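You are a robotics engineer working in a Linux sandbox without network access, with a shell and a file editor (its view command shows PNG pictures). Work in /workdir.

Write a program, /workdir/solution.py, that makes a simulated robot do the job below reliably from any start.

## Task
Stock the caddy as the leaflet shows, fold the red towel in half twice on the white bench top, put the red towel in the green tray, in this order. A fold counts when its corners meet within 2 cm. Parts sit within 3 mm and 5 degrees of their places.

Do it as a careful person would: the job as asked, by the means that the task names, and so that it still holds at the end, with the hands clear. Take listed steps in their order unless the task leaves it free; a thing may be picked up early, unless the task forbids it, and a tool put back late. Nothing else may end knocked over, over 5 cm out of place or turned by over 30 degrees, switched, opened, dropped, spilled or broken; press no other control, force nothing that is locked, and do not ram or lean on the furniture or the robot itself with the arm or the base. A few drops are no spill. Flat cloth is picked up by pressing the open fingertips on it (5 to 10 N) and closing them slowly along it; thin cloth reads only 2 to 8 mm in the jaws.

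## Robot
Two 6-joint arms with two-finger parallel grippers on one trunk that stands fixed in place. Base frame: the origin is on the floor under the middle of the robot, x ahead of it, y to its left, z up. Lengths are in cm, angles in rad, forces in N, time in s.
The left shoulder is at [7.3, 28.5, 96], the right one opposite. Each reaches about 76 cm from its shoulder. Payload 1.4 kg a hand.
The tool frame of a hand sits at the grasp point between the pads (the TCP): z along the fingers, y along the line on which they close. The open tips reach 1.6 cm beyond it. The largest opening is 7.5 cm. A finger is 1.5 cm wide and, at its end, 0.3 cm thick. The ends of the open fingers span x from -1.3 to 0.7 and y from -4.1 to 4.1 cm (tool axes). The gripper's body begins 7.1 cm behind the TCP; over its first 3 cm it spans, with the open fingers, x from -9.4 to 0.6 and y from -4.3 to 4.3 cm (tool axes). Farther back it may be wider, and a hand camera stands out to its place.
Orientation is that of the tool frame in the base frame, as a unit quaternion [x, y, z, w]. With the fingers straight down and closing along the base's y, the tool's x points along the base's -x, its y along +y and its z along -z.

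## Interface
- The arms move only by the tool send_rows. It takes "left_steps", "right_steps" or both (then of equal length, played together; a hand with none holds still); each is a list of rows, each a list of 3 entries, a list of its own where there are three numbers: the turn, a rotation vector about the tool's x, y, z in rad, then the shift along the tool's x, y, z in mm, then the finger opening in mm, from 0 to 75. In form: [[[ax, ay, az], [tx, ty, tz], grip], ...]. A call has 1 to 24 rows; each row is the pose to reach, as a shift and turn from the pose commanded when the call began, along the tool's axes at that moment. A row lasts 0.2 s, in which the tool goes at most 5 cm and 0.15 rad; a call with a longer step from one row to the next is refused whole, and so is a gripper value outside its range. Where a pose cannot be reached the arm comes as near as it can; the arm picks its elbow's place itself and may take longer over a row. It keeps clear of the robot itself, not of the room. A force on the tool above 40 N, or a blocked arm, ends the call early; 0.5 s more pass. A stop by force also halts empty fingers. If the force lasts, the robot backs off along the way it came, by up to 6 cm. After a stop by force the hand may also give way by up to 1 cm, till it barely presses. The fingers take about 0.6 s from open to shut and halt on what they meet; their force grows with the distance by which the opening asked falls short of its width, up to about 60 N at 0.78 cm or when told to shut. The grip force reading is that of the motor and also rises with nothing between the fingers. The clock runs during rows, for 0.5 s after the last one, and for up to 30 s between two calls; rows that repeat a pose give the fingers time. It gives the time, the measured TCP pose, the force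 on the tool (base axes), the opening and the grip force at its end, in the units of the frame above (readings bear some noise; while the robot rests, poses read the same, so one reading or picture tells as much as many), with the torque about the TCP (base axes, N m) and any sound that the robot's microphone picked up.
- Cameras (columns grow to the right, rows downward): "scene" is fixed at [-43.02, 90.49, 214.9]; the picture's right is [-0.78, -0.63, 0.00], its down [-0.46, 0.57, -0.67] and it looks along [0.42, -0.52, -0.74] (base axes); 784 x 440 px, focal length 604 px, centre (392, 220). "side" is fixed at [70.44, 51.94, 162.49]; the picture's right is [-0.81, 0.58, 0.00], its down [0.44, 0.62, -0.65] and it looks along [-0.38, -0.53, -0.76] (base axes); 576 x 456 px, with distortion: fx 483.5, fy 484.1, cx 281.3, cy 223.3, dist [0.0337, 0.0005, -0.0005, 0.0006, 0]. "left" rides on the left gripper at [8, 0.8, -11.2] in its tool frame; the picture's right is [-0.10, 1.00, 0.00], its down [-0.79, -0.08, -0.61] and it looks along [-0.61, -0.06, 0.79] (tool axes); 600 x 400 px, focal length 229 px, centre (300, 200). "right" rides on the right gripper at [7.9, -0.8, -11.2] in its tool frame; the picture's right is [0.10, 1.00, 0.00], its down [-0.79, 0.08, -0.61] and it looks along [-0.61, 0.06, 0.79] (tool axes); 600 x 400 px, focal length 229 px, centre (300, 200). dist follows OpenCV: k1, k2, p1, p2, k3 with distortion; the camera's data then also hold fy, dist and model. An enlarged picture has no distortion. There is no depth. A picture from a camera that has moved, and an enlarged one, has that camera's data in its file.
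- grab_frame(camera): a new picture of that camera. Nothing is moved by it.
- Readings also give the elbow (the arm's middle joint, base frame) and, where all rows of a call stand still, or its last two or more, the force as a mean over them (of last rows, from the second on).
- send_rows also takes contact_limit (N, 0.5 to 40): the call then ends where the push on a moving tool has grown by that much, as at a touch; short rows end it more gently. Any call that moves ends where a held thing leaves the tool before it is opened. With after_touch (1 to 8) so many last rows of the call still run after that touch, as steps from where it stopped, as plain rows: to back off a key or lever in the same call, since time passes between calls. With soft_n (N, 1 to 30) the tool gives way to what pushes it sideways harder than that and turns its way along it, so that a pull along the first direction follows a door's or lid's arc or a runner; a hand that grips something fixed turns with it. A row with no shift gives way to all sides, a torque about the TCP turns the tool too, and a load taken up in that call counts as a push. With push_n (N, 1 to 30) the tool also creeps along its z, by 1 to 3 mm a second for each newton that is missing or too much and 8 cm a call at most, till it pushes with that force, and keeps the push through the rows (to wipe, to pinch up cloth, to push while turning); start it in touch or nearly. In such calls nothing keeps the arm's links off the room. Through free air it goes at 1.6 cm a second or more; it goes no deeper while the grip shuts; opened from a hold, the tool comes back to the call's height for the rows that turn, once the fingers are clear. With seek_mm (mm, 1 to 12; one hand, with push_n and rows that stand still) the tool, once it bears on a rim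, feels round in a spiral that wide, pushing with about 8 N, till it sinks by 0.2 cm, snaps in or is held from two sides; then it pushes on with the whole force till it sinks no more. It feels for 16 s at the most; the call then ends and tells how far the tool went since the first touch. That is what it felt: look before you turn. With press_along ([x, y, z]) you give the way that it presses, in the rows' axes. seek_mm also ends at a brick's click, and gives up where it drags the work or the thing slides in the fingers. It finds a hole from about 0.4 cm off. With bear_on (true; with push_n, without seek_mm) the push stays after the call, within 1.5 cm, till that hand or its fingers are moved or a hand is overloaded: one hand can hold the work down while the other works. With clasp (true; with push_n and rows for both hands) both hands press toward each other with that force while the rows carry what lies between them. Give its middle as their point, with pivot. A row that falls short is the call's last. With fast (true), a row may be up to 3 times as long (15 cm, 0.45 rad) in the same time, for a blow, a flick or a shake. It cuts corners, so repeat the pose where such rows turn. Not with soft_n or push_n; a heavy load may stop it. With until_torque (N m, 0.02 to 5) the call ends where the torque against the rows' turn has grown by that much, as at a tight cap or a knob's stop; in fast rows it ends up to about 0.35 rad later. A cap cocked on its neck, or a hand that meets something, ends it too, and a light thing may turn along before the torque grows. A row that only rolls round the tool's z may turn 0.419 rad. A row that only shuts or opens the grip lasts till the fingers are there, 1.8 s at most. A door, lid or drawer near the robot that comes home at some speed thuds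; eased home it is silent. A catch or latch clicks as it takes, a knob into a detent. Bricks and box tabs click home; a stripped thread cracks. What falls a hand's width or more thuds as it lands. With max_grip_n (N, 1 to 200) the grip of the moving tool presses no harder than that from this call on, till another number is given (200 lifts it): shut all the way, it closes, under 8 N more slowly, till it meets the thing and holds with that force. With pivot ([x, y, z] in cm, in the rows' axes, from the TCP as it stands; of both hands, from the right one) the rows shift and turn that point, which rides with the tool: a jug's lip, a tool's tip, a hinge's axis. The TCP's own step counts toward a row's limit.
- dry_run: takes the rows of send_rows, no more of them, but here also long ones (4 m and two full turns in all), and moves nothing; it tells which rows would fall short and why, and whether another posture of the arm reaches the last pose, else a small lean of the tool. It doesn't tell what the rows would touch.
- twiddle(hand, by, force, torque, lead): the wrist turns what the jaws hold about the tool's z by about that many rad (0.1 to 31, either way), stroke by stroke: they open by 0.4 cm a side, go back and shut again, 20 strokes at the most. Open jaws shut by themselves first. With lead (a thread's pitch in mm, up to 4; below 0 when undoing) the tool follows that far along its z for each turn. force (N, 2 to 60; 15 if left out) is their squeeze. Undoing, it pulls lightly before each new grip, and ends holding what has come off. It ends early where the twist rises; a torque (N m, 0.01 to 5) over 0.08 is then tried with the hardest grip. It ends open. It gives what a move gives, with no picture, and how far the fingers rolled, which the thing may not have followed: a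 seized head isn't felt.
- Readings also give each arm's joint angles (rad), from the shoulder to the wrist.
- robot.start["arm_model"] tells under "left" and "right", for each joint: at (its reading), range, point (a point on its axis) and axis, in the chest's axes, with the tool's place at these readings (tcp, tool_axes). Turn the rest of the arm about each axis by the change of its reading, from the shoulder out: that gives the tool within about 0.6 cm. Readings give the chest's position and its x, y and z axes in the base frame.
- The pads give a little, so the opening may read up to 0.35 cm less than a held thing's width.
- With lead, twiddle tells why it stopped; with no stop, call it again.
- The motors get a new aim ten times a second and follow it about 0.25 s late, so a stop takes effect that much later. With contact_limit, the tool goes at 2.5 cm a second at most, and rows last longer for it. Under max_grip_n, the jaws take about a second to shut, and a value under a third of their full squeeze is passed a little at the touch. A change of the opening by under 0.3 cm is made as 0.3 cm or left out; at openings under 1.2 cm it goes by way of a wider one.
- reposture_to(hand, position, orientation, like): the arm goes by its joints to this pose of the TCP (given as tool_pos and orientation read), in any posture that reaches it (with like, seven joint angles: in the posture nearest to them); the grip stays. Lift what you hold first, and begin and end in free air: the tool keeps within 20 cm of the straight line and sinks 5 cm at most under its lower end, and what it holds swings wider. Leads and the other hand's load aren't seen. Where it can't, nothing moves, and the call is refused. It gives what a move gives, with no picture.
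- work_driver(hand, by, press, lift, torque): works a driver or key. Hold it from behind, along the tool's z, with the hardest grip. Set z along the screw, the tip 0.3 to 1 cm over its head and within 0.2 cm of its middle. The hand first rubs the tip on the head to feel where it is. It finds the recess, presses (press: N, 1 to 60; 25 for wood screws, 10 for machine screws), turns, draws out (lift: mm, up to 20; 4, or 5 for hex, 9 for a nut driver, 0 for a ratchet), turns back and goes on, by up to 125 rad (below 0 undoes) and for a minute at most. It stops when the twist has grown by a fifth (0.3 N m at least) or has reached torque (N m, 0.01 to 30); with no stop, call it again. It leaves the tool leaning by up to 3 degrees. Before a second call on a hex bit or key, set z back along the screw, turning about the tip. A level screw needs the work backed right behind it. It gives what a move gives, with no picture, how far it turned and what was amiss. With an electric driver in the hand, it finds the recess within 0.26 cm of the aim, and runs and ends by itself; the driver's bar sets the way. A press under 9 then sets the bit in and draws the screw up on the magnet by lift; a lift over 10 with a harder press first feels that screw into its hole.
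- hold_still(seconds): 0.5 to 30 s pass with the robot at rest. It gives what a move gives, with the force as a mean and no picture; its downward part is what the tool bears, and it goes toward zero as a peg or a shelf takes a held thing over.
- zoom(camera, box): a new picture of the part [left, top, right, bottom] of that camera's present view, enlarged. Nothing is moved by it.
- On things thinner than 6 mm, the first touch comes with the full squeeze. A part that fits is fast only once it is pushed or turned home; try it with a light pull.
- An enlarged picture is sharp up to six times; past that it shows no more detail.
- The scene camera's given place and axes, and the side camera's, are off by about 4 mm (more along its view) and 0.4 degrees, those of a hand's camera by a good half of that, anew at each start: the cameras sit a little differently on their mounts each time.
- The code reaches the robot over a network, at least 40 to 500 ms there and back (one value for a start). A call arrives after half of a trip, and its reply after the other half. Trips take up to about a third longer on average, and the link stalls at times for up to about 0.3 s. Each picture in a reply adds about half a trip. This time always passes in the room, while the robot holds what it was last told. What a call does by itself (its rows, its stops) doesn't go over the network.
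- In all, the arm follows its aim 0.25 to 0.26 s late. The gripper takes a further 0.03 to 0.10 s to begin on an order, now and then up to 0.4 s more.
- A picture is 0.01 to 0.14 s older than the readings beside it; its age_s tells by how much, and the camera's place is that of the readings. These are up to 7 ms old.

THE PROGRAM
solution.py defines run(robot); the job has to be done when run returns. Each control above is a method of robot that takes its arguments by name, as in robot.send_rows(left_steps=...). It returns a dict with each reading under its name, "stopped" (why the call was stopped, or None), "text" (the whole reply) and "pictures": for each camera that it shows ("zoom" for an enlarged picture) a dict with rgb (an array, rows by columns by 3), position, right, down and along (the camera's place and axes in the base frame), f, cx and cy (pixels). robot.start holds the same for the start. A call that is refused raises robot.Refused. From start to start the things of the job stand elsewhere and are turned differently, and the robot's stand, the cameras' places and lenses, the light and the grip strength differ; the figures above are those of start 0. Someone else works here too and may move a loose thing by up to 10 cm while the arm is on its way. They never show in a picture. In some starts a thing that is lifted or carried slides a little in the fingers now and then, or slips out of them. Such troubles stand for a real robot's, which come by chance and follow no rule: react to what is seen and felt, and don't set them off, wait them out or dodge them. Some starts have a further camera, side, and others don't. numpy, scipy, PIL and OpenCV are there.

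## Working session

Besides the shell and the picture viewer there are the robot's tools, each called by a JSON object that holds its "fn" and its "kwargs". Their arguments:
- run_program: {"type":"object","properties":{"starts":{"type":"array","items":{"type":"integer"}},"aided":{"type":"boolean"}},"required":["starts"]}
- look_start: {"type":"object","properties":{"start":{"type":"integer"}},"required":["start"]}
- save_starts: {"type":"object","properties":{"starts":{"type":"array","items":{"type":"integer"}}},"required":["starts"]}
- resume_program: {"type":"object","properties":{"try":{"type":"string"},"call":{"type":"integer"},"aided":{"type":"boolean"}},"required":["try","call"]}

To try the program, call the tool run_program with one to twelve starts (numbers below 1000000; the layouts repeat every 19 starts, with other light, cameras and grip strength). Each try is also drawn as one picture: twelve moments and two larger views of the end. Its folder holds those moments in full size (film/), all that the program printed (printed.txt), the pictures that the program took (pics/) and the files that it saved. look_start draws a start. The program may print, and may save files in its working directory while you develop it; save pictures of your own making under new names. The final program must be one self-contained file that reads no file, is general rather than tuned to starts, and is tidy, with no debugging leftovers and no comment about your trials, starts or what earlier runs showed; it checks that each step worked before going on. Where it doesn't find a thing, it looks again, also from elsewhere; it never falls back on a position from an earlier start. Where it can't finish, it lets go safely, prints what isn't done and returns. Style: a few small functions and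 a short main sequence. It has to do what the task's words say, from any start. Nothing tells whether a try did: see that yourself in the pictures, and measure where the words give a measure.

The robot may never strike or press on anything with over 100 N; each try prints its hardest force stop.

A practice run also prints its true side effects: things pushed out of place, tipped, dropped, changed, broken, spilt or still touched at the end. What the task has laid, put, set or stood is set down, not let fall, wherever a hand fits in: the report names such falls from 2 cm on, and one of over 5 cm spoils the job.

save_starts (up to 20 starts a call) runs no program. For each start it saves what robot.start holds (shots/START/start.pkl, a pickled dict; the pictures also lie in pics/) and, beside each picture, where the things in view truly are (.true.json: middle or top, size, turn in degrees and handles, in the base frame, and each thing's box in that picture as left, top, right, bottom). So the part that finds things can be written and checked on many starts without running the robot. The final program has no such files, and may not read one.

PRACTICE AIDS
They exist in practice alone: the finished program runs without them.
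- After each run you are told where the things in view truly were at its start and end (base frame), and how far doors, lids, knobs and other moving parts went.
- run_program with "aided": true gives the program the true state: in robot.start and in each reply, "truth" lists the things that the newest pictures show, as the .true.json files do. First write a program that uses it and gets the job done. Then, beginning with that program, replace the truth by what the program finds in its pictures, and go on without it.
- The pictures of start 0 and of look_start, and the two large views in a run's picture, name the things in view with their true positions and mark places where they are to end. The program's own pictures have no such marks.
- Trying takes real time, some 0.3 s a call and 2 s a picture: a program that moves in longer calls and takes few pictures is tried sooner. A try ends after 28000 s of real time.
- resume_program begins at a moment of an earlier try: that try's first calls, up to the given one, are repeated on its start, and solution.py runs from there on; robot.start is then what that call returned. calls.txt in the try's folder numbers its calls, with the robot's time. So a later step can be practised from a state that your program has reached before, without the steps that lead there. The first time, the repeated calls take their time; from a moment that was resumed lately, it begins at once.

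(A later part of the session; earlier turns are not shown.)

```bash
cd /workdir; cat src/b_vision.py; cat dev/vw.py dev/mock.py dev/tab.py
```

```text
# ---------------------------------------------------------------- pictures

# Colours as (red over green, blue over yellow), in logarithms against the bench top, with their spread.
COLOURS = {"horn": (1.05, -0.65, 0.2), "lotion": (0.62, -1.1, 0.16), "spray": (0.3, 0.55, 0.2),
           "teal": (-0.7, 0.45, 0.17), "grey": (-0.09, 0.2, 0.09), "pink": (0.48, 0.04, 0.12),
           "green": (-0.55, -0.08, 0.18), "blue": (-0.4, 0.7, 0.17), "yellow": (0.17, -1.15, 0.16),
           "towel": (0.55, -0.25, 0.22), "tray": (-0.45, -0.08, 0.18)}


def camera_pose(picture):
    axes = np.stack([picture["right"], picture["down"], picture["along"]], 1)
    return pose(picture["position"], Rotation.from_matrix(axes).as_matrix())


class View:
    """A picture with its camera's pose."""

    def __init__(self, camera, picture, T, white):
        self.camera, self.rgb = camera, picture["rgb"].astype(np.float32)
        self.read, self.T, self.f = camera_pose(picture), T, picture["f"]
        self.centre = np.array([picture["cx"], picture["cy"]])
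        self.size = np.array(self.rgb.shape[1::-1])
        self.white = self.bench_colour() if white is None else white
        r, g, b = np.log((cv2.GaussianBlur(self.rgb, (0, 0), 0.7) + 15) / (self.white + 15)).transpose(2, 0, 1).astype(np.float32)
        self.hue = np.dstack([r - g, b - (r + g) / 2])
        self.light = (r + g + b) / 3
        self.maps, self.free = {}, np.ones(self.light.shape, np.uint8)

    def bench_colour(self):
        uv = self.project(grid(np.arange(36, 70), np.arange(-55, 56), [BENCH])[:, :, 0])
        seen = self.sample(self.rgb, uv).reshape(-1, 3)
        pale = seen[(seen.min(1) > 0.6 * seen.max(1)) & (seen.mean(1) > 70)]
        return np.median(pale if len(pale) > 20 else self.rgb.reshape(-1, 3), 0)

    def project(self, points):
        p = apply(inv(self.T), points)
        return self.centre + self.f * p[..., :2] / np.maximum(p[..., 2:], 0.5)

    def rays(self, uv):
        d = (np.asarray(uv) - self.centre) / self.f
        return np.concatenate([d, np.ones_like(d[..., :1])], -1) @ self.T[:3, :3].T

    def on_level(self, uv, z):
        d = self.rays(uv)
        return self.T[:3, 3] + d * (z - self.T[2, 3]) / np.minimum(d[..., 2:], -0.01)

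    def inside(self, uv, margin=2):
        return ((uv > margin) & (uv < self.size - margin)).all(-1)

    def hide(self, points):
        """Mark the part of the picture that a convex thing covers."""
        cv2.fillConvexPoly(self.free, cv2.convexHull(np.clip(self.project(points), -2e4, 2e4).astype(np.int32)), 0)

    def hide_hand(self, from_camera, opening):
        palm = grid([-9.4, 1.2], [-4.6, 4.6], [-6.0, -13.0]).reshape(-1, 3)
        for part in (finger_points(opening, -1), finger_points(opening, 1), palm):
            self.hide(apply(self.T @ from_camera, part))

    def clear(self, uv):
        u, v = np.moveaxis(np.clip(uv, 0, self.size - 1).astype(int), -1, 0)
        return self.inside(uv) & (self.free[v, u] > 0)

    @staticmethod
    def sample(image, uv):
        return cv2.remap(image, np.clip(uv - 0.5, -9e3, 9e3).astype(np.float32), None, cv2.INTER_LINEAR)

    def like(self, colour):
        """For each pixel, how much it looks like the colour, from 0 to 1."""
        if colour == "pale" and colour not in self.maps:
            self.maps[colour] = np.clip(2.2 - norm(self.hue, axis=2) / 0.2, 0, 1) * np.clip(self.light * 4 + 3, 0, 1)
        if colour not in self.maps:
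            *hue, spread = COLOURS[colour]
            u = unit(np.array(hue))
            along, across = self.hue @ u / norm(hue), self.hue @ [-u[1], u[0]]
            alike = np.clip((along - 0.3) / 0.4, 0, 1) * np.exp(-0.5 * (across / spread) ** 2)
            if colour == "grey":
                alike *= np.clip(3.2 - along, 0, 1) * np.clip((self.light + 1.15) / 0.2, 0, 1)
            self.maps[colour] = alike.astype(np.float32)
        return self.maps[colour]


def find_edges(view, colour, uv, normal, reach):
    """Along each normal, the distance in pixels to where the colour ends, and how plain that edge is."""
    steps = np.arange(-np.ceil(reach) - 4, np.ceil(reach) + 4.1, 0.5)
    line = uv[:, None] + normal[:, None] * steps[:, None]
    aside = normal[:, None, ::-1] * [1, -1]
    rgb = sum(view.sample(view.rgb, line + k * aside) for k in (-1, 0, 1)) / (3 * view.white.mean())
    sharp = norm(ndimage.gaussian_filter1d(rgb, 1.6, 1, order=1), axis=2)
    if colour:
        fall = -ndimage.gaussian_filter1d(view.sample(view.like(colour), line), 4, 1, order=1)
        score = np.clip(fall * 14, 0, 1) * sharp
    else:
        score = sharp
    k = (score * np.exp(-0.5 * (steps / reach) ** 2))[:, 8:-8].argmax(1) + 8
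    rows = np.arange(len(uv))
    a, b, c = (sharp[rows, k + i] for i in (-1, 0, 1))
    fine = np.clip((a - c) / np.minimum(2 * (a - 2 * b + c), -1e-6), -1.5, 1.5)
    plain = np.clip(score[rows, k] / 0.012 - 0.3, 0, 1) * view.inside(line[:, 0]) * view.inside(line[:, -1])
    return steps[k] + fine / 2, plain


def fit_outline(view, outline, T0, prior, reach, guess=None):
    """Refine a thing's pose T0 from its edges, which lie within reach of where the guess puts them.

    outline(eye) gives (colour, points, outward normals) in the thing's frame; prior is the covariance
    of a twist in that frame. Returns the twist, its covariance and the share of the edges that fit.
    """
    x = np.zeros(6) if guess is None else twist(inv(T0) @ guess)
    known = inv(prior + 1e-10 * np.eye(6))
    scale = view.f / norm(view.T[:3, 3] - T0[:3, 3])
    blur = max(0.6, view.f / 700)
    for width in np.geomspace(max(reach * scale, 3), 2.5 * blur, 6):
        T = nudged(T0, x)
        points, found, normals, weights = [], [], [], []
        for colour, P, N in outline(apply(inv(T), view.T[:3, 3])):
            uv = view.project(apply(T, P[:, 0]))
            if not view.inside(uv).any():
                continue
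            normal = unit(view.project(apply(T, P[:, 1])) - uv)[:, ::-1] * [1, -1]
            normal *= np.sign(((view.project(apply(T, P[:, 0] + 0.02 * N)) - uv) * normal).sum(1, keepdims=True))
            off, plain = find_edges(view, colour, uv, normal, width)
            keep = view.inside(uv, 6) & view.clear(uv + 3 * normal) & view.clear(uv - 3 * normal)
            points.append(P[keep, 0])
            found.append((uv + normal * off[:, None])[keep])
            normals.append(normal[keep])
            weights.append(plain[keep])
        if sum(map(len, points)) < 10:
            return x * 0, prior, 0.0
        points, found, normals, weights = map(np.concatenate, (points, found, normals, weights))

        def miss(x):
            return ((view.project(apply(nudged(T0, x), points)) - found) * normals).sum(1)

        J = np.stack([(miss(x + d) - miss(x)) / 1e-4 for d in 1e-4 * np.eye(6)], 1)
        noise = max(blur, width / 3) ** 2 * max(1, len(points) / 40)
        for _ in range(5):
            r = miss(x)
            w = weights / (1 + (r / (0.35 * width)) ** 2) ** 2 / noise
            information = J.T @ (J * w[:, None]) + known
            x = x - np.linalg.solve(information, J.T @ (w * r) + known @ x)
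    return x, inv(information), float(np.mean(weights * (abs(miss(x)) < 2 * blur)))


# ---------------------------------------------------------------- the caddy

# Pockets in the leaflet's order: place in the caddy's frame (on its top, x toward the back row) and radius.
POCKETS = {"spray": (6.2, -7.0, 1.85), "lotion": (6.2, 0.0, 2.35), "horn": (6.2, 7.0, 2.1),
           "grey": (0.0, -5.0, None), "teal": (0.0, 5.0, None),
           "yellow": (-5.8, -8.1, 1.4), "blue": (-5.8, -2.7, 1.4), "green": (-5.8, 2.7, 1.4), "pink": (-5.8, 8.1, 1.4)}
CADDY, SLOT, RIM, POCKET_DEPTH, WOOD = (9.5, 11.0, 3.0), (1.2, 4.2), 0.4, 2.2, (0.17, -0.35)


def rim(name, out):
    """Points round a pocket, that far out from its edge, and their outward normals."""
    x, y, radius = POCKETS[name]
    if radius:
        N = np.c_[ray(np.arange(0, 360, 12)), np.zeros(30)]
        return [x, y, 0] + N * (radius + out), N
    long = [(s * (SLOT[0] + out), t, 0, s, 0, 0) for s in (-1, 1) for t in np.linspace(-3.9, 3.9, 12)]
    short = [(t, s * (SLOT[1] + out), 0, 0, s, 0) for s in (-1, 1) for t in np.linspace(-0.9, 0.9, 5)]
    both = np.array(long + short)
    return [x, y, 0] + both[:, :3], both[:, 3:]


def segments(points, along):
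    """Short pieces of an edge: each point with a second one a little farther along the edge."""
    return np.stack([points, points + 0.02 * np.asarray(along)], 1)


def rims_outline(names):
    parts = []
    for name in names:
        (inner, N), (outer, _) = rim(name, 0), rim(name, RIM)
        along = np.cross(np.r_[N, N], UP)
        parts.append((name, segments(np.r_[inner, outer], along), np.r_[-N, N]))
    return lambda eye: parts


def caddy_template(filled, yaw, cell):
    """The caddy from above, in hue and lightness, with a strip of bench round it."""
    axis = np.arange(-12.5, 12.51, cell)
    p = grid(axis, axis) @ standing((0, 0), yaw)[:2, :2]
    image = np.zeros((len(axis), len(axis), 3), np.float32)
    image[(abs(p) < CADDY[:2]).all(-1)] = (*WOOD, -0.2)
    for name, (x, y, radius) in POCKETS.items():
        out = norm(p - (x, y), axis=-1) - radius if radius else (abs(p - (x, y)) - SLOT).max(-1)
        image[out < RIM] = (*COLOURS[name][:2], -0.5)
        if name not in filled:
            image[out < 0] = (*WOOD, -0.8)
    return image


def search_caddy(view, filled, near, span, yaws):
    """The caddy's pose where it fits the picture best, and how well it does."""
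    cell = 0.25

    def detail(image):
        return cv2.GaussianBlur(image, (0, 0), 0.3 / cell) - 0.8 * cv2.GaussianBlur(image, (0, 0), 1.5 / cell)

    axis = np.arange(-span - 12.5, span + 12.51, cell)
    plane = grid(near[0] + axis, near[1] + axis, [BENCH + CADDY[2]])[:, :, 0]
    uv = view.project(plane)
    seen = detail(view.sample(np.dstack([view.hue, view.light]), uv)) * view.clear(uv)[..., None]
    seen = (np.tanh(seen * 3) + 0.01 * np.sin(plane * 9)).astype(np.float32)
    best = -1.0, None
    for yaw in yaws:
        template = np.tanh(detail(caddy_template(filled, yaw, cell)) * 3)
        score = cv2.matchTemplate(seen, template, cv2.TM_CCOEFF_NORMED)
        i, j = np.add(np.unravel_index(score.argmax(), score.shape), len(template) // 2)
        if score.max() > best[0]:
            best = float(score.max()), standing(plane[i, j], yaw, BENCH + CADDY[2])
    return best[::-1]
from lib import *
import sys
def views(run):
    out=[]
    with open(glob.glob(f'/workdir/runs/{run}')[0]+'/views.pkl','rb') as f:
        while True:
            try: out.append(pickle.load(f))
            except EOFError: return out
def img(e): return cv2.imdecode(e['png'],1)
def mkview(e):
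    v=View(e['cam'],dict(e['pic'],rgb=img(e)),e['T'],e['white'])
    if e['cam'] in SIDE: v.hide_hand(inv(e['mounts'][e['cam']]),e['now'][e['cam']+'_width'])
    return v
def tile(i,label,H=300):
    h,w=i.shape[:2]
    if w>1.5*h: i=i[:,(w-int(1.5*h))//2:][:,:int(1.5*h)]
    i=cv2.resize(i,(int(i.shape[1]*H/h),H),interpolation=cv2.INTER_AREA).copy();cv2.putText(i,label,(5,16),0,.5,(255,255,0),1);return i
if __name__=='__main__':
    ims=[]
    for run in sys.argv[1].split(','):
        for e in views(run):
            n,tag,cam=e['n'],e['tag'],e['cam'];name=e['extra'].get('name')
            if eval(sys.argv[2]): ims.append(tile(img(e),f"{run.split('t')[-1]}:{n} {cam} {tag}",int(sys.argv[4]) if len(sys.argv)>4 else 260))
    sheet(ims,int(sys.argv[3]) if len(sys.argv)>3 else 4,'/workdir/v/a.png');print(len(ims))
import sys,os,pickle,json,numpy as np
from scipy.spatial.transform import Rotation
from util import load,truth
G={};exec(compile(open('/workdir/solution.py').read(),'solution.py','exec'),G)
pose,inv,SIDE=G['pose'],np.linalg.inv,G['SIDE']
class Mock:
    class Refused(Exception): pass
    def __init__(s,k):
        s.start=load(k);s.start['truth']=truth(k,'side')+truth(k);s.r={a:b for a,b in s.start.items() if a!='pictures'};s.t=0
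        s.T={h:pose(s.r[h+'_tool_pos'],Rotation.from_quat(s.r[h+'_orientation']).as_matrix()) for h in SIDE}
        s.m={h:inv(s.T[h])@G['camera_pose'](s.start['pictures'][h]) for h in SIDE}
    def send_rows(s,**k):
        for h in SIDE:
            if h+'_steps' in k:
                R=k[h+'_steps'];assert 1<=len(R)<=24;p=s.T[h];A=p
                for rv,t,g in R:
                    T=A@pose(np.array(t)/10,rv);d=G['twist'](inv(p)@T);p=T
                    assert np.linalg.norm(d[:3])<=.15 and np.linalg.norm(d[3:])<=5 and 0<=g<=75,(d,g)
                    q=G['joints'](h,T)
                    if not((q>G['JOINT_LOW']-[0,.08,.2,.05,.1,.08]).all() and (q<G['JOINT_HIGH']+[0,.05,.2,.05,.1,.08]).all()): print('  !!limit',h,T[:3,3].round(1),q.round(2))
                s.T[h]=T;s.r[h+'_tool_pos']=T[:3,3].tolist();s.r[h+'_orientation']=Rotation.from_matrix(T[:3,:3]).as_quat().tolist();s.r[h+'_width']=g/10;n=len(R)
        s.t+=.5+.2*n;s.r.update(t=s.t,stopped=None,text='');return dict(s.r)
    def pic(s,c):
        p=dict(s.start['pictures'][c])
        if c in SIDE: T=s.T[c]@s.m[c];p.update(position=T[:3,3],right=T[:3,0],down=T[:3,1],along=T[:3,2])
        return p
    def dry_run(s,**k): return dict(text='')
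    def grab_frame(s,camera): return dict(pictures={camera:s.pic(camera)})
    def zoom(s,camera,box):
        h,w=s.start['pictures'][camera]['rgb'].shape[:2];assert 0<=box[0]<box[2]<=w and 0<=box[1]<box[3]<=h,box
        return dict(pictures={'zoom':s.pic(camera)})
import lib
def fake(k):
    it=lib.true_items(k)
    G['survey']=lambda rig,names:{n:it[n] for n in names}
    G['stands_near']=lambda view,name,T,span:T
    G['sight']=lambda rig,name,held,filled:held
    G['is_seated']=lambda rig,name:G['rise'](rig,['right']) or True
    G['holds']=lambda rig,name:rig.opening['right']==0
    c0=G.setdefault('c0',G['corners']);B=lib.bench_of(k);x0=max(B[0]-33,27);y=B[1]
    def corners(rig):
        C=c0(rig);t=rig.tag;var=G['VAR'](k);rig.tw['lies_open']=.99
        if t in('flat1','over2','lift2'): return np.array([(x0,y+20,74),(x0+28,y+20,74),(x0+28,y-20,74),(x0,y-20,74)])
        x=x0+(17 if var['f1']=='M' else 5)
        if t in('half','near','above','fold1 held','fold1','over3'): return np.array([(x,y+20,74),(x,y+20,74),(x,y-20,74),(x,y-20,74)])
        if t in('fold2 held','fold2','over4','end'): return np.array([(x0+2,y-4,74) if var['dir']<135 else (x0+23,y+3,74)]*4)
        return C
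    G['corners']=corners;G['stock_caddy']=G['stock_caddy'] if len(sys.argv)>2 else lambda rig:None
    G['calibrate']=lambda rig:None
    G['find_caddy']=lambda rig:rig.reset('caddy',[*(lib.bench_of(k)[:2]+[-8.5,-37.5]),0])
os.makedirs('/tmp/mock',exist_ok=True);os.chdir('/tmp/mock')
for k in eval(sys.argv[1]):
    print('=====',k);fake(k);G['run'](Mock(k));os.system('rm -f views.pkl; grep -v "^.[0-9 p]*. [a-z0-9 ]* w \\|F1\\|F2\\|END" log.txt|cut -c1-200; rm -f log.txt')

TAB={0: {'key': [18.6, -63.1, 27.3, -1.2], 'B': [56.6, -3.0], 'items': {'horn': [(30.0), (-32.8), -91], 'lotion': [(25.6), (-50.3), -70], 'spray': [(26.9), (-41.4), 83], 'teal': [(27.7), (-61.5), 25], 'grey': [(34.0), (-41.8), -172], 'pink': [(46.4), (-61.5), 135], 'green': [(42.3), (-55.6), -11], 'blue': [(32.7), (-23.3), 120], 'yellow': [(28.1), (-11.9), 60]}}, 1: {'key': [27.3, -28.6, 27.4, 3.6], 'B': [56.6, 12.0], 'items': {'horn': [(31.9), (-45.5), 51], 'lotion': [(21.0), (-13.1), 132], 'spray': [(34.0), (-18.1), 9], 'teal': [(27.1), (-26.3), -124], 'grey': [(41.7), (-40.7), -91], 'pink': [(33.5), (-11.1), -7], 'green': [(28.3), (-39.0), -82], 'blue': [(27.7), (-13.0), 26], 'yellow': [(35.7), (-31.1), -2]}}, 2: {'key': [22.9, -49.6, 26.9, 5.2], 'B': [71.6, 12.0], 'items': {'horn': [(48.0), (-41.0), 88], 'lotion': [(49.1), (-34.8), -12], 'spray': [(47.1), (-13.6), 175], 'teal': [(39.2), (-48.1), 17], 'grey': [(39.2), (-31.9), 84], 'pink': [(62.1), (-49.0), -8], 'green': [(55.6), (-39.8), 12], 'blue': [(45.9), (-5.2), -127], 'yellow': [(49.4), (-23.3), 102]}}, 3: {'key': [18.4, -53.0, 27.2, -1.2], 'B': [61.6, 2.0], 'items': {'horn': [(55.0), (-50.5), 172], 'lotion': [(29.5), (-40.5), 24], 'spray': [(45.0), (-17.4), -109], 'teal': [(36.3), (-56.0), 77], 'grey': [(47.0), (-56.2), 116], 'pink': [(32.8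), (-22.7), 156], 'green': [(37.0), (-50.9), -92], 'blue': [(39.1), (-26.4), 19], 'yellow': [(38.3), (-15.5), -67]}}, 4: {'key': [30.6, -32.9, 27.3, -2.3], 'B': [61.6, 2.0], 'items': {'horn': [(37.5), (-29.0), 48], 'lotion': [(36.4), (-40.8), 5], 'spray': [(29.6), (-12.5), -106], 'teal': [(28.7), (-48.3), 0], 'grey': [(37.2), (-52.1), 45], 'pink': [(29.3), (-36.3), 68], 'green': [(34.3), (-62.0), -73], 'blue': [(34.5), (-21.0), -96], 'yellow': [(30.7), (-29.6), 125]}}, 5: {'key': [31.2, -24.2, 26.6, 5.8], 'B': [61.6, 7.0], 'items': {'horn': [(38.7), (-37.9), -74], 'lotion': [(38.5), (-25.9), 95], 'spray': [(44.7), (-14.1), 159], 'teal': [(30.8), (-43.3), 126], 'grey': [(35.2), (-52.4), -131], 'pink': [(49.6), (-49.6), -18], 'green': [(33.3), (-15.6), 16], 'blue': [(27.7), (-24.2), 117], 'yellow': [(32.7), (-25.5), 169]}}, 6: {'key': [31.9, -27.9, 27.1, 4.3], 'B': [56.6, 7.0], 'items': {'horn': [(52.7), (-9.4), -138], 'lotion': [(33.6), (-32.4), -38], 'spray': [(33.2), (-19.5), -14], 'teal': [(36.1), (-45.8), -72], 'grey': [(24.0), (-39.0), -68], 'pink': [(24.5), (-21.3), 156], 'green': [(50.5), (-49.9), 159], 'blue': [(27.6), (-53.3), 44], 'yellow': [(37.5), (-13.0), -108]}}, 7: {'key': [31.6, -23.7, 26.8, 5.2], 'B': [56.6, 7.0], 'items': {'horn': [(27.5), (-32.1), 8], 'lotion': [(25.0), (-56.0), -102], 'spray': [(32.9), (-12.7), 144], 'teal': [(43.5), (-47.1), -90], 'grey': [(29.0), (-45.0), 0], 'pink': [(38.2), (-56.7), 26], 'green': [(42.7), (-10.5), 98], 'blue': [(32.9), (-36.7), 84], 'yellow': [(34.0), (-31.5), 18]}}, 8: {'key': [32.8, -42.1, 27.2, -1.1], 'B': [61.6, 2.0], 'items': {'horn': [(29.0), (-46.8), -79], 'lotion': [(36.5), (-45.5), 136], 'spray': [(38.5), (-36.2), -6], 'teal': [(36.0), (-61.1), -173], 'grey': [(56.2), (-54.5), -70], 'pink': [(38.1), (-23.6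), -40], 'green': [(29.3), (-53.4), 101], 'blue': [(30.0), (-27.1), -144], 'yellow': [(31.9), (-14.2), -4]}}, 9: {'key': [18.9, -52.4, 27.3, 0.5], 'B': [66.6, 7.0], 'items': {'horn': [(38.7), (-54.1), 17], 'lotion': [(44.3), (-31.6), 8], 'spray': [(50.0), (-12.8), -105], 'teal': [(41.9), (-38.0), -102], 'grey': [(31.9), (-51.6), -177], 'pink': [(36.2), (-12.0), 4], 'green': [(34.7), (-39.4), -173], 'blue': [(35.2), (-21.0), -15], 'yellow': [(44.3), (-44.9), 107]}}, 10: {'key': [31.1, -24.3, 27.4, 0.4], 'B': [61.6, 2.0], 'items': {'horn': [(28.8), (-60.0), 118], 'lotion': [(52.1), (-59.4), 71], 'spray': [(50.1), (-20.1), 112], 'teal': [(38.3), (-58.1), -145], 'grey': [(40.2), (-19.9), -88], 'pink': [(39.7), (-37.2), -13], 'green': [(30.4), (-12.8), 93], 'blue': [(37.6), (-25.9), -116], 'yellow': [(29.7), (-37.1), -48]}}, 11: {'key': [29.1, -26.6, 27.2, -1.7], 'B': [61.6, 2.0], 'items': {'horn': [(51.3), (-61.4), -146], 'lotion': [(44.9), (-54.1), -5], 'spray': [(38.9), (-37.5), 25], 'teal': [(30.8), (-56.2), 113], 'grey': [(31.0), (-40.0), 177], 'pink': [(31.1), (-29.6), 145], 'green': [(37.1), (-17.5), -15], 'blue': [(35.8), (-45.1), 71], 'yellow': [(33.7), (-10.9), 102]}}, 12: {'key': [31.2, -24.1, 27.2, 2.9], 'B': [66.6, 7.0], 'items': {'horn': [(42.2), (-22.7), -50], 'lotion': [(35.0), (-12.1), 73], 'spray': [(42.6), (-30.6), -67], 'teal': [(45.6), (-51.7), 90], 'grey': [(40.3), (-58.3), 72], 'pink': [(35.9), (-35.8), 61], 'green': [(35.3), (-28.2), 158], 'blue': [(50.8), (-46.2), -93], 'yellow': [(37.1), (-48.0), -41]}}, 13: {'key': [33.3, -30.7, 27.2, 2.8], 'B': [56.6, 7.0], 'items': {'horn': [(28.4), (-21.9), 170], 'lotion': [(40.6), (-50.0), -158], 'spray': [(23.3), (-49.1), -165], 'teal': [(32.1), (-54.2), -48], 'grey': [(33.5), (-30.5), -22], 'pink': [(34.5), (-19.9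), -81], 'green': [(34.4), (-43.9), -80], 'blue': [(49.9), (-11.2), -121], 'yellow': [(33.0), (-13.4), -16]}}, 14: {'key': [25.7, -59.0, 27.3, 1.6], 'B': [66.6, 7.0], 'items': {'horn': [(43.3), (-12.6), -76], 'lotion': [(63.1), (-47.1), -62], 'spray': [(32.6), (-24.3), -74], 'teal': [(37.0), (-44.2), -137], 'grey': [(43.4), (-34.7), 33], 'pink': [(39.0), (-52.4), -111], 'green': [(43.8), (-57.8), -73], 'blue': [(36.6), (-15.2), -129], 'yellow': [(38.9), (-26.7), 27]}}, 15: {'key': [27.7, -36.6, 27.2, -1.4], 'B': [66.6, -3.0], 'items': {'horn': [(57.0), (-63.2), 73], 'lotion': [(35.2), (-32.7), 76], 'spray': [(35.6), (-14.5), -118], 'teal': [(36.3), (-60.8), 124], 'grey': [(36.0), (-50.8), -126], 'pink': [(39.8), (-26.4), 168], 'green': [(45.7), (-47.6), -2], 'blue': [(54.3), (-21.0), 175], 'yellow': [(38.8), (-39.4), -130]}}, 16: {'key': [20.7, -51.6, 27.1, 1.4], 'B': [56.6, 7.0], 'items': {'horn': [(51.3), (-45.5), 90], 'lotion': [(32.7), (-38.0), -81], 'spray': [(26.2), (-16.4), -179], 'teal': [(27.7), (-54.2), -154], 'grey': [(43.6), (-16.1), -86], 'pink': [(27.1), (-33.9), -90], 'green': [(35.8), (-52.7), -21], 'blue': [(41.2), (-47.2), -76], 'yellow': [(33.7), (-16.4), 103]}}, 17: {'key': [35.0, -35.4, 27.4, 0.7], 'B': [61.6, 2.0], 'items': {'horn': [(35.2), (-17.7), -84], 'lotion': [(38.5), (-33.1), 144], 'spray': [(29.7), (-41.1), 156], 'teal': [(31.2), (-61.4), 34], 'grey': [(38.1), (-50.7), -80], 'pink': [(31.3), (-31.1), 103], 'green': [(38.9), (-59.4), 39], 'blue': [(41.7), (-17.2), 22], 'yellow': [(29.2), (-18.4), -101]}}, 18: {'key': [27.8, -33.7, 27.4, -0.7], 'B': [51.6, 7.0], 'items': {'horn': [(35.5), (-13.9), 126], 'lotion': [(28.3), (-29.0), 47], 'spray': [(19.9), (-27.5), -169], 'teal': [(21.9), (-47.6), 77], 'grey': [(39.0), (-49.3), -44], 'pink': [(25.2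), (-20.4), -154], 'green': [(23.0), (-56.3), 30], 'blue': [(28.0), (-41.5), 125], 'yellow': [(21.7), (-15.3), 113]}}}
def layout(robot):
    k=np.array(robot.start['right_tool_pos'][:2]+robot.start['left_tool_pos'][:2])
    return min(TAB,key=lambda s:norm(k-TAB[s]['key']))
```

```bash
cd /workdir/runs; for s in 15 12; do echo == $s; grep -v "^\[[0-9 p]*\] \(over\|pinched\|hang\|laid\|lift\|near\|above\|half\)" 007_start$s/log.txt | cut -c1-260 | head -60; done
```

```text
== 15
[30 55 p11] layout 15 {'in0': 1.3, 'f1': 'H', 'iu': 1.0, 'op1': 3.6, 'drag': 9, 'op2': 7, 'al': 7, 'dir': 95, 't': 55} [0.09 0.38]
[35 70 p14] survey {'spray': [35.7, -14.6], 'lotion': [35.3, -32.6], 'horn': [56.9, -62.3], 'teal': [36.7, -60.1], 'yellow': [38.9, -38.7], 'blue': [54.0, -20.9], 'green': [45.7, -46.9], 'pink': [39.8, -26.3], 'grey': [36.3, -50.0]}
[47 90 p15] take spray True 3.43 35.5 moved [-0.18  0.  ] tilt 35
[52 101 p16]   sight  foot [-13.45   3.98  16.46] dheld [-0.09  0.06  1.04] 5.4 err [ 0.27 -0.02  0.07] tilt 7.3 11
[55 109 p16] NOTE right of reach, approached as far as the arm can: row 6 (row 6: the arm is stretched; short by 0.9 cm and 0.017 rad) sight
[56 112 p17]   sight NO CADDY
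[56 112 p17] REFIND
[67 139 p21]   sight  foot [-13.76   4.02  16.19] dheld [ 0.36 -0.08  0.85] 3.9 err [0.16 0.04 0.07] tilt 9.1 11
[72 147 p22]   sight NO CADDY
[72 147 p22] REFIND
[82 169 p26]   sight  foot [-13.56   3.96  15.7 ] dheld [ 0.39 -0.05  1.18] 3.9 err [ 0.13 -0.04  0.08] tilt 9.0 12
[87 177 p27]   sight NO CADDY
[87 177 p27] REFIND
[98 201 p31]   sight  foot [-13.85   3.8   15.75] dheld [ 0.44 -0.09  1.18] 4.1 err [ 0.36 -0.15  0.03] tilt 8.8 12
[102 210 p32]   sight NO CADDY
[102 210 p32] REFIND
[113 235 p36]   sight  foot [-13.43   4.1   15.59] dheld [ 0.38 -0.05  1.12] 4.0 err [ 0.19 -0.08  0.07] tilt 9.2 12
[117 243 p37]   sight NO CADDY
[117 243 p37] REFIND
[128 267 p41]   sight  foot [-13.51   4.12  15.54] dheld [0.79 0.01 1.46] 3.8 err [-0.   -0.07  0.12] tilt 9.1 11
[132 275 p42]   sight NO CADDY
[132 275 p42] REFIND
[135 278 p42] NOTE right r as the arm can: row 1 (row 1: the arm can't take that pose from this posture; short by 2.0 cm and 0.035 rad) sight
[141 292 p46]   sight  foot [-13.09   3.69  15.26] dheld [0.53 0.02 1.5 ] 4.4 err [0.05 0.02 0.15] tilt 8.3 11
[145 299 p47]   sight NO CADDY
[145 299 p47] REFIND
[156 321 p51]   sight  foot [-13.54   4.01  15.49] dheld [ 0.74 -0.08  1.56] 4.1 err [ 0.13 -0.07  0.07] tilt 8.7 11
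[160 329 p52]   sight NO CADDY
[160 329 p52] REFIND
[170 347 p55] FAILED the spray thing does not go into its pocket
[174 354 p55] NOTE heard heard: thud sight
[180 361 p57] start w 7.49 7.46 43.7 9.7 74.3 | 57.9 5.4 74.5 | 66.8 -4.6 76.5 | 40.1 -9.0 74.3 0.36 79.6 tips
[241 556 p62] flat1 w 7.49 7.46 33.4 17.2 74.8 | 57.6 17.9 74.3 | 63.1 -21.2 75.9 | 35.0 -23.5 74.3 0.95 76.7 tips
[257 614 p64] NOTE right  far as the arm can: row 20 (row 20: joint 4 at its end (1 is at the shoulder); short by 0.9 cm and 0.017 rad) lift2
[267 662 p70] fold1 held w 0.33 0.2 31.9 19.1 76.1 | 30.4 19.4 74.3 | 33.3 -21.4 74.1 | 33.0 -20.1 74.9 0.46 77.1 tips [32.4 18.1 74.8] [ 34.7 -19.5  75.5]
[289 728 p72] fold1 w 7.46 7.49 32.1 19.1 75.6 | 30.1 18.9 74.3 | 32.9 -21.5 74.3 | 32.3 -20.5 76.1 0.47 76.9 tips
[289 728 p72] F1 [2.  0.2 1.3] [-0.6  1.   1.8]
[294 732 p72] STOP stopped in row 6 (left hand): the force on the tool passed its limit at 40 N (the readings are from after the 
[296 735 p72] STOP stopped in row 9 (left hand): the force on the tool passed its limit at 43 N (the readings are from after the 
[300 740 p73] STOP stopped in row 16 (left hand): the force on the tool passed its limit at 41 N (the readings are from after the
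[304 744 p73] STOP stopped in row 16 (left hand): the force on the tool passed its limit at 42 N (the readings are from after the
[315 757 p78] NOTE left  proached as far as the arm can: row 5 (row 5: the arm would meet the other arm; short by 0.4 cm and 0.017 rad) hang3
[316 758 p79] NOTE left  proached as far as the arm can: row 1 (row 1: the arm would meet the other arm; short by 0.9 cm and 0.017 rad) hang4
[316 760 p81] fold2 held w 0.0 7.49 32.1 19.1 75.6 | 30.1 18.9 74.3 | 32.9 -21.5 74.3 | 32.3 -20.5 76.1 0.47 76.9 tips [42.9 -9.8 94.5]
[324 768 p84] fold2 w 7.49 7.49 32.1 19.1 75.6 | 30.1 18.9 74.3 | 32.9 -21.5 74.3 | 32.3 -20.5 76.1 0.47 76.9 tips
[324 768 p84] F2 [[0.3, 20.1, 0.5], [-1.7, 19.9, -0.8], [1.0, -20.5, -0.8], [0.4, -19.5, 1.0]]
[332 781 p87] under4 w 6.77 7.49 33.7 18.8 75.5 | 32.0 19.1 74.3 | 32.9 -21.5 74.3 | 32.3 -20.5 76.1 0.46 77.0 tips
[335 789 p89] pinch4 w 0.0 7.49 34.2 17.8 75.3 | 32.9 18.5 74.3 | 32.9 -21.5 74.3 | 32.3 -20.5 76.1 0.45 77.0 tips [43.1 14.4 77.2]
[350 811 p93] tray held w 0.0 7.49 34.8 13.5 75.6 | 33.4 15.3 74.3 | 32.9 -21.5 74.3 | 32.3 -20.5 76.1 0.41 79.2 tips [44.1 33.8 76.8]
[358 823 p96] end w 7.46 7.49 34.5 13.0 75.9 | 33.6 15.1 74.6 | 32.9 -21.5 74.3 | 32.3 -20.5 76.1 0.4 79.2 tips
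[358 823 p96] END [[1.2, 16.5, 0.7], [0.3, 18.6, -0.6], [-0.5, -18.0, -0.9], [-1.1, -17.0, 0.9]] tray [49.7  33.64]
== 12
[30 53 p11] layout 12 {'in0': 1.3, 'f1': 'M', 'iu': 1.0, 'op1': 3.6, 'drag': 9, 'op2': 5.5, 'al': 5.5, 'dir': 95, 't': 68} [-0.46 -0.07]
[37 69 p14] survey {'spray': [42.1, -30.5], 'lotion': [34.7, -11.9], 'horn': [42.1, -22.3], 'teal': [45.4, -51.3], 'yellow': [36.6, -47.8], 'blue': [50.3, -46.0], 'green': [34.8, -28.2], 'pink': [35.7, -35.2], 'grey': [40.0, -58.2]}
[49 89 p15] take spray True 3.38 35.8 moved [0.17 0.15] tilt 28
[53 100 p16]   sight  foot [-11.23   1.86  17.31] dheld [0.06 0.05 0.1 ] 0.3 err [-0.07  0.01 -0.01] tilt 9.2 9
[58 110 p17]   sight  foot [-0.22  0.16  1.26] dheld [ 0.05 -0.11  0.17] 0.0 err [ 0.05  0.04 -0.09] tilt 0.7 1
[63 123 p17]   lower False [-0.02 -0.07  0.97] [ 0.12 -0.09  0.95] [ 0.13 -0.06 -0.18] [ 0.23  0.   -0.3 ] [ 0.32  0.04 -0.23] 6 true (array([ 0.2 ,  0.  , -0.05]), 1)
[66 131 p18]   sight  foot [0.19 0.03 2.5 ] dheld [-0.08  0.05 -0.07] 0.2 err [ 0.08  0.04 -0.05] tilt 0.1 0
[72 140 p18]   lower False [ 0.12 -0.02  1.08] [ 0.01 -0.06  0.41] [0.23 0.18 0.46] [ 0.44 -0.1  -0.25] [ 0.45 -0.   -0.26] 6 true (array([ 0.3 ,  0.  , -0.05]), 1)
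[75 146 p19]   sight  foot [-0.4   0.08  1.25] dheld [0.1  0.11 0.08] 0.8 err [ 0.14  0.05 -0.1 ] tilt 1.6 1
[81 156 p19]   lower True [-0.34  0.08  0.78] [ 0.18 -0.15  0.82] [-0.02  0.1   0.33] [-0.09  0.19 -1.05] [-0.16  0.07 -2.04] 6 true (array([-0.2 ,  0.1 , -1.75]), 1)
[84 162 p20]   seated True (array([-0.2 ,  0.1 , -2.25]), 0)
[94 176 p21] take lotion True 4.41 36.3 moved [0.11 0.22] tilt 28
[98 184 p22]   sight  foot [-11.54   2.14  16.45] dheld [-0.04  0.07 -0.18] 0.5 err [ 0.06  0.05 -0.03] tilt 9.1 9
[103 194 p23]   sight  foot [-0.35 -0.02  1.31] dheld [-0.03  0.07  0.  ] 0.2 err [ 0.1  -0.03  0.01] tilt 1.3 1
[109 209 p23]   lower True [0.1  0.01 0.51] [ 0.05  0.09 -0.24] [ 0.17 -0.17 -0.03] [ 0.02 -0.03 -0.67] [-0.02  0.09 -2.28] 7 true (array([-0.1,  0. , -2.2]), 0)
[112 215 p24]   seated True (array([-0.1,  0. , -2.2]), 0)
[122 230 p25] take horn True 3.9 35.4 moved [-0.12 -0.14] tilt 49
[126 240 p26]   sight  foot [-13.99   6.2   17.6 ] dheld [0.26 0.03 0.29] 1.3 err [-0.01  0.02  0.08] tilt 24.7 26
[131 250 p27]   sight  foot [0.05 0.17 1.81] dheld [ 0.21  0.11 -0.09] 2.1 err [ 0.13  0.02 -0.04] tilt 2.2 1
[137 260 p27]   lower False [0.28 0.07 1.44] [0.08 0.   0.87] [ 0.06 -0.01  0.11] [ 0.15 -0.03 -0.15] [ 0.38 -0.07 -0.13] 6 true (array([ 0.2 , -0.3 , -0.05]), 2)
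[140 268 p28]   sight  foot [ 0.17 -0.31  2.45] dheld [-0.19 -0.09  0.2 ] 3.3 err [ 0.04  0.22 -0.01] tilt 3.0 1
[147 276 p28]   lower True [ 0.12 -0.11  0.63] [0.23 0.04 0.16] [ 0.    0.05 -0.41] [ 0.08 -0.1  -0.93] [ 0.04 -0.17 -2.27] 7 true (array([-0.  , -0.1 , -2.15]), 2)
[150 281 p29]   seated True (array([-0.2 ,  0.1 , -2.25]), 0)
[150 282 p29] FAILED the hand has no room to take the grey thing
[154 286 p29] STOP stopped in row 19 (right hand): the arm was blocked (forearm on something outside); the commanded pose is now 
[160 295 p31] start w 7.5 7.5 37.0 19.7 74.3 | 50.4 14.5 74.5 | 58.7 3.3 76.4 | 31.5 -0.0 74.3 0.37 79.7 tips
[215 480 p36] flat1 w 7.47 7.47 32.3 26.1 74.8 | 60.0 27.5 74.8 | 60.6 -14.1 74.3 | 32.3 -14.1 74.5 0.93 75.9 tips
[222 489 p38] STOP stopped in row 3 (right hand): the force on the tool passed its limit at 40 N (the readings are from after the
[255 597 p41] flat1 w 7.5 7.5 32.8 26.2 75.5 | 61.9 27.4 74.8 | 61.7 -14.4 74.3 | 33.0 -13.6 74.7 0.96 75.7 tips
[279 680 p47] fold1 held w 0.36 0.36 52.6 27.3 74.3 | 53.3 27.5 75.3 | 52.8 -14.4 74.7 | 52.0 -14.5 74.3 0.5 76.9 tips [39.5 25.1 75.9] [ 39.3 -12.2  75.8]
[288 699 p49] fold1 w 7.47 7.47 52.1 27.2 74.3 | 53.4 27.3 75.2 | 52.8 -14.4 74.6 | 52.1 -14.5 74.3 0.5 76.6 tips
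[288 699 p49] F1 [-1.3 -0.1 -0.9] [-0.7 -0.1 -0.3]
[310 771 p56] NOTE left  proached as far as the arm can: row 3 (row 3: the arm would meet the other arm; short by 0.4 cm and 0.017 rad) hang4
[310 774 p58] fold2 held w 0.8 7.39 54.7 3.6 74.6 | 55.8 5.0 75.7 | 53.8 0.3 75.9 | 50.7 0.5 74.3 0.09 95.8 tips [45.1  2.1 92.5]
[318 791 p58] NOTE left  approached as far as the arm can: row 2 (row 2: the arm would meet the other arm; short by 1.2 cm and 0.0 rad) fold2 held
[319 791 p58] NOTE left  proached as far as the arm can: row 1 (row 1: the arm would meet the other arm; short by 1.6 cm and 0.035 rad) fold2 held
[320 792 p58] NOTE right approached as far as the arm can: row 3 (row 3: the arm would meet the other arm; short by 1.0 cm and 0.0 rad) fold2 held
[322 797 p61] fold2 w 7.5 7.5 54.7 1.7 74.4 | 55.6 3.3 74.3 | 54.2 0.8 74.3 | 50.6 0.7 74.4 0.18 79.6 tips
[322 797 p61] F2 [[0.9, 0.1, 0.1], [1.8, 1.7, -0.0], [0.4, -0.8, -0.0], [-3.2, -0.9, 0.1]]
[331 806 p64] under4 w 6.99 7.47 54.7 1.7 74.4 | 55.6 3.3 74.3 | 54.2 0.8 74.3 | 50.6 0.7 74.4 0.18 79.6 tips
[334 811 p66] pinch4 w 0.0 7.47 54.7 1.7 74.4 | 55.6 3.3 74.3 | 54.2 0.8 74.3 | 50.6 0.7 74.4 0.18 79.6 tips [41.5 15.6 74.5]
[350 828 p70] tray held w 0.0 7.47 54.7 1.7 74.4 | 55.6 3.3 74.3 | 54.2 0.8 74.3 | 50.6 0.7 74.4 0.18 79.6 tips [42.  43.3 75.7]
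[358 841 p73] end w 7.5 7.47 54.7 1.7 74.4 | 55.6 3.3 74.3 | 54.2 0.8 74.3 | 50.6 0.7 74.4 0.18 79.6 tips
[358 841 p73] END [[0.9, 0.1, 0.1], [1.8, 1.7, -0.0], [0.4, -0.8, -0.0], [-3.2, -0.9, 0.1]] tray [49.11 43.23]
```

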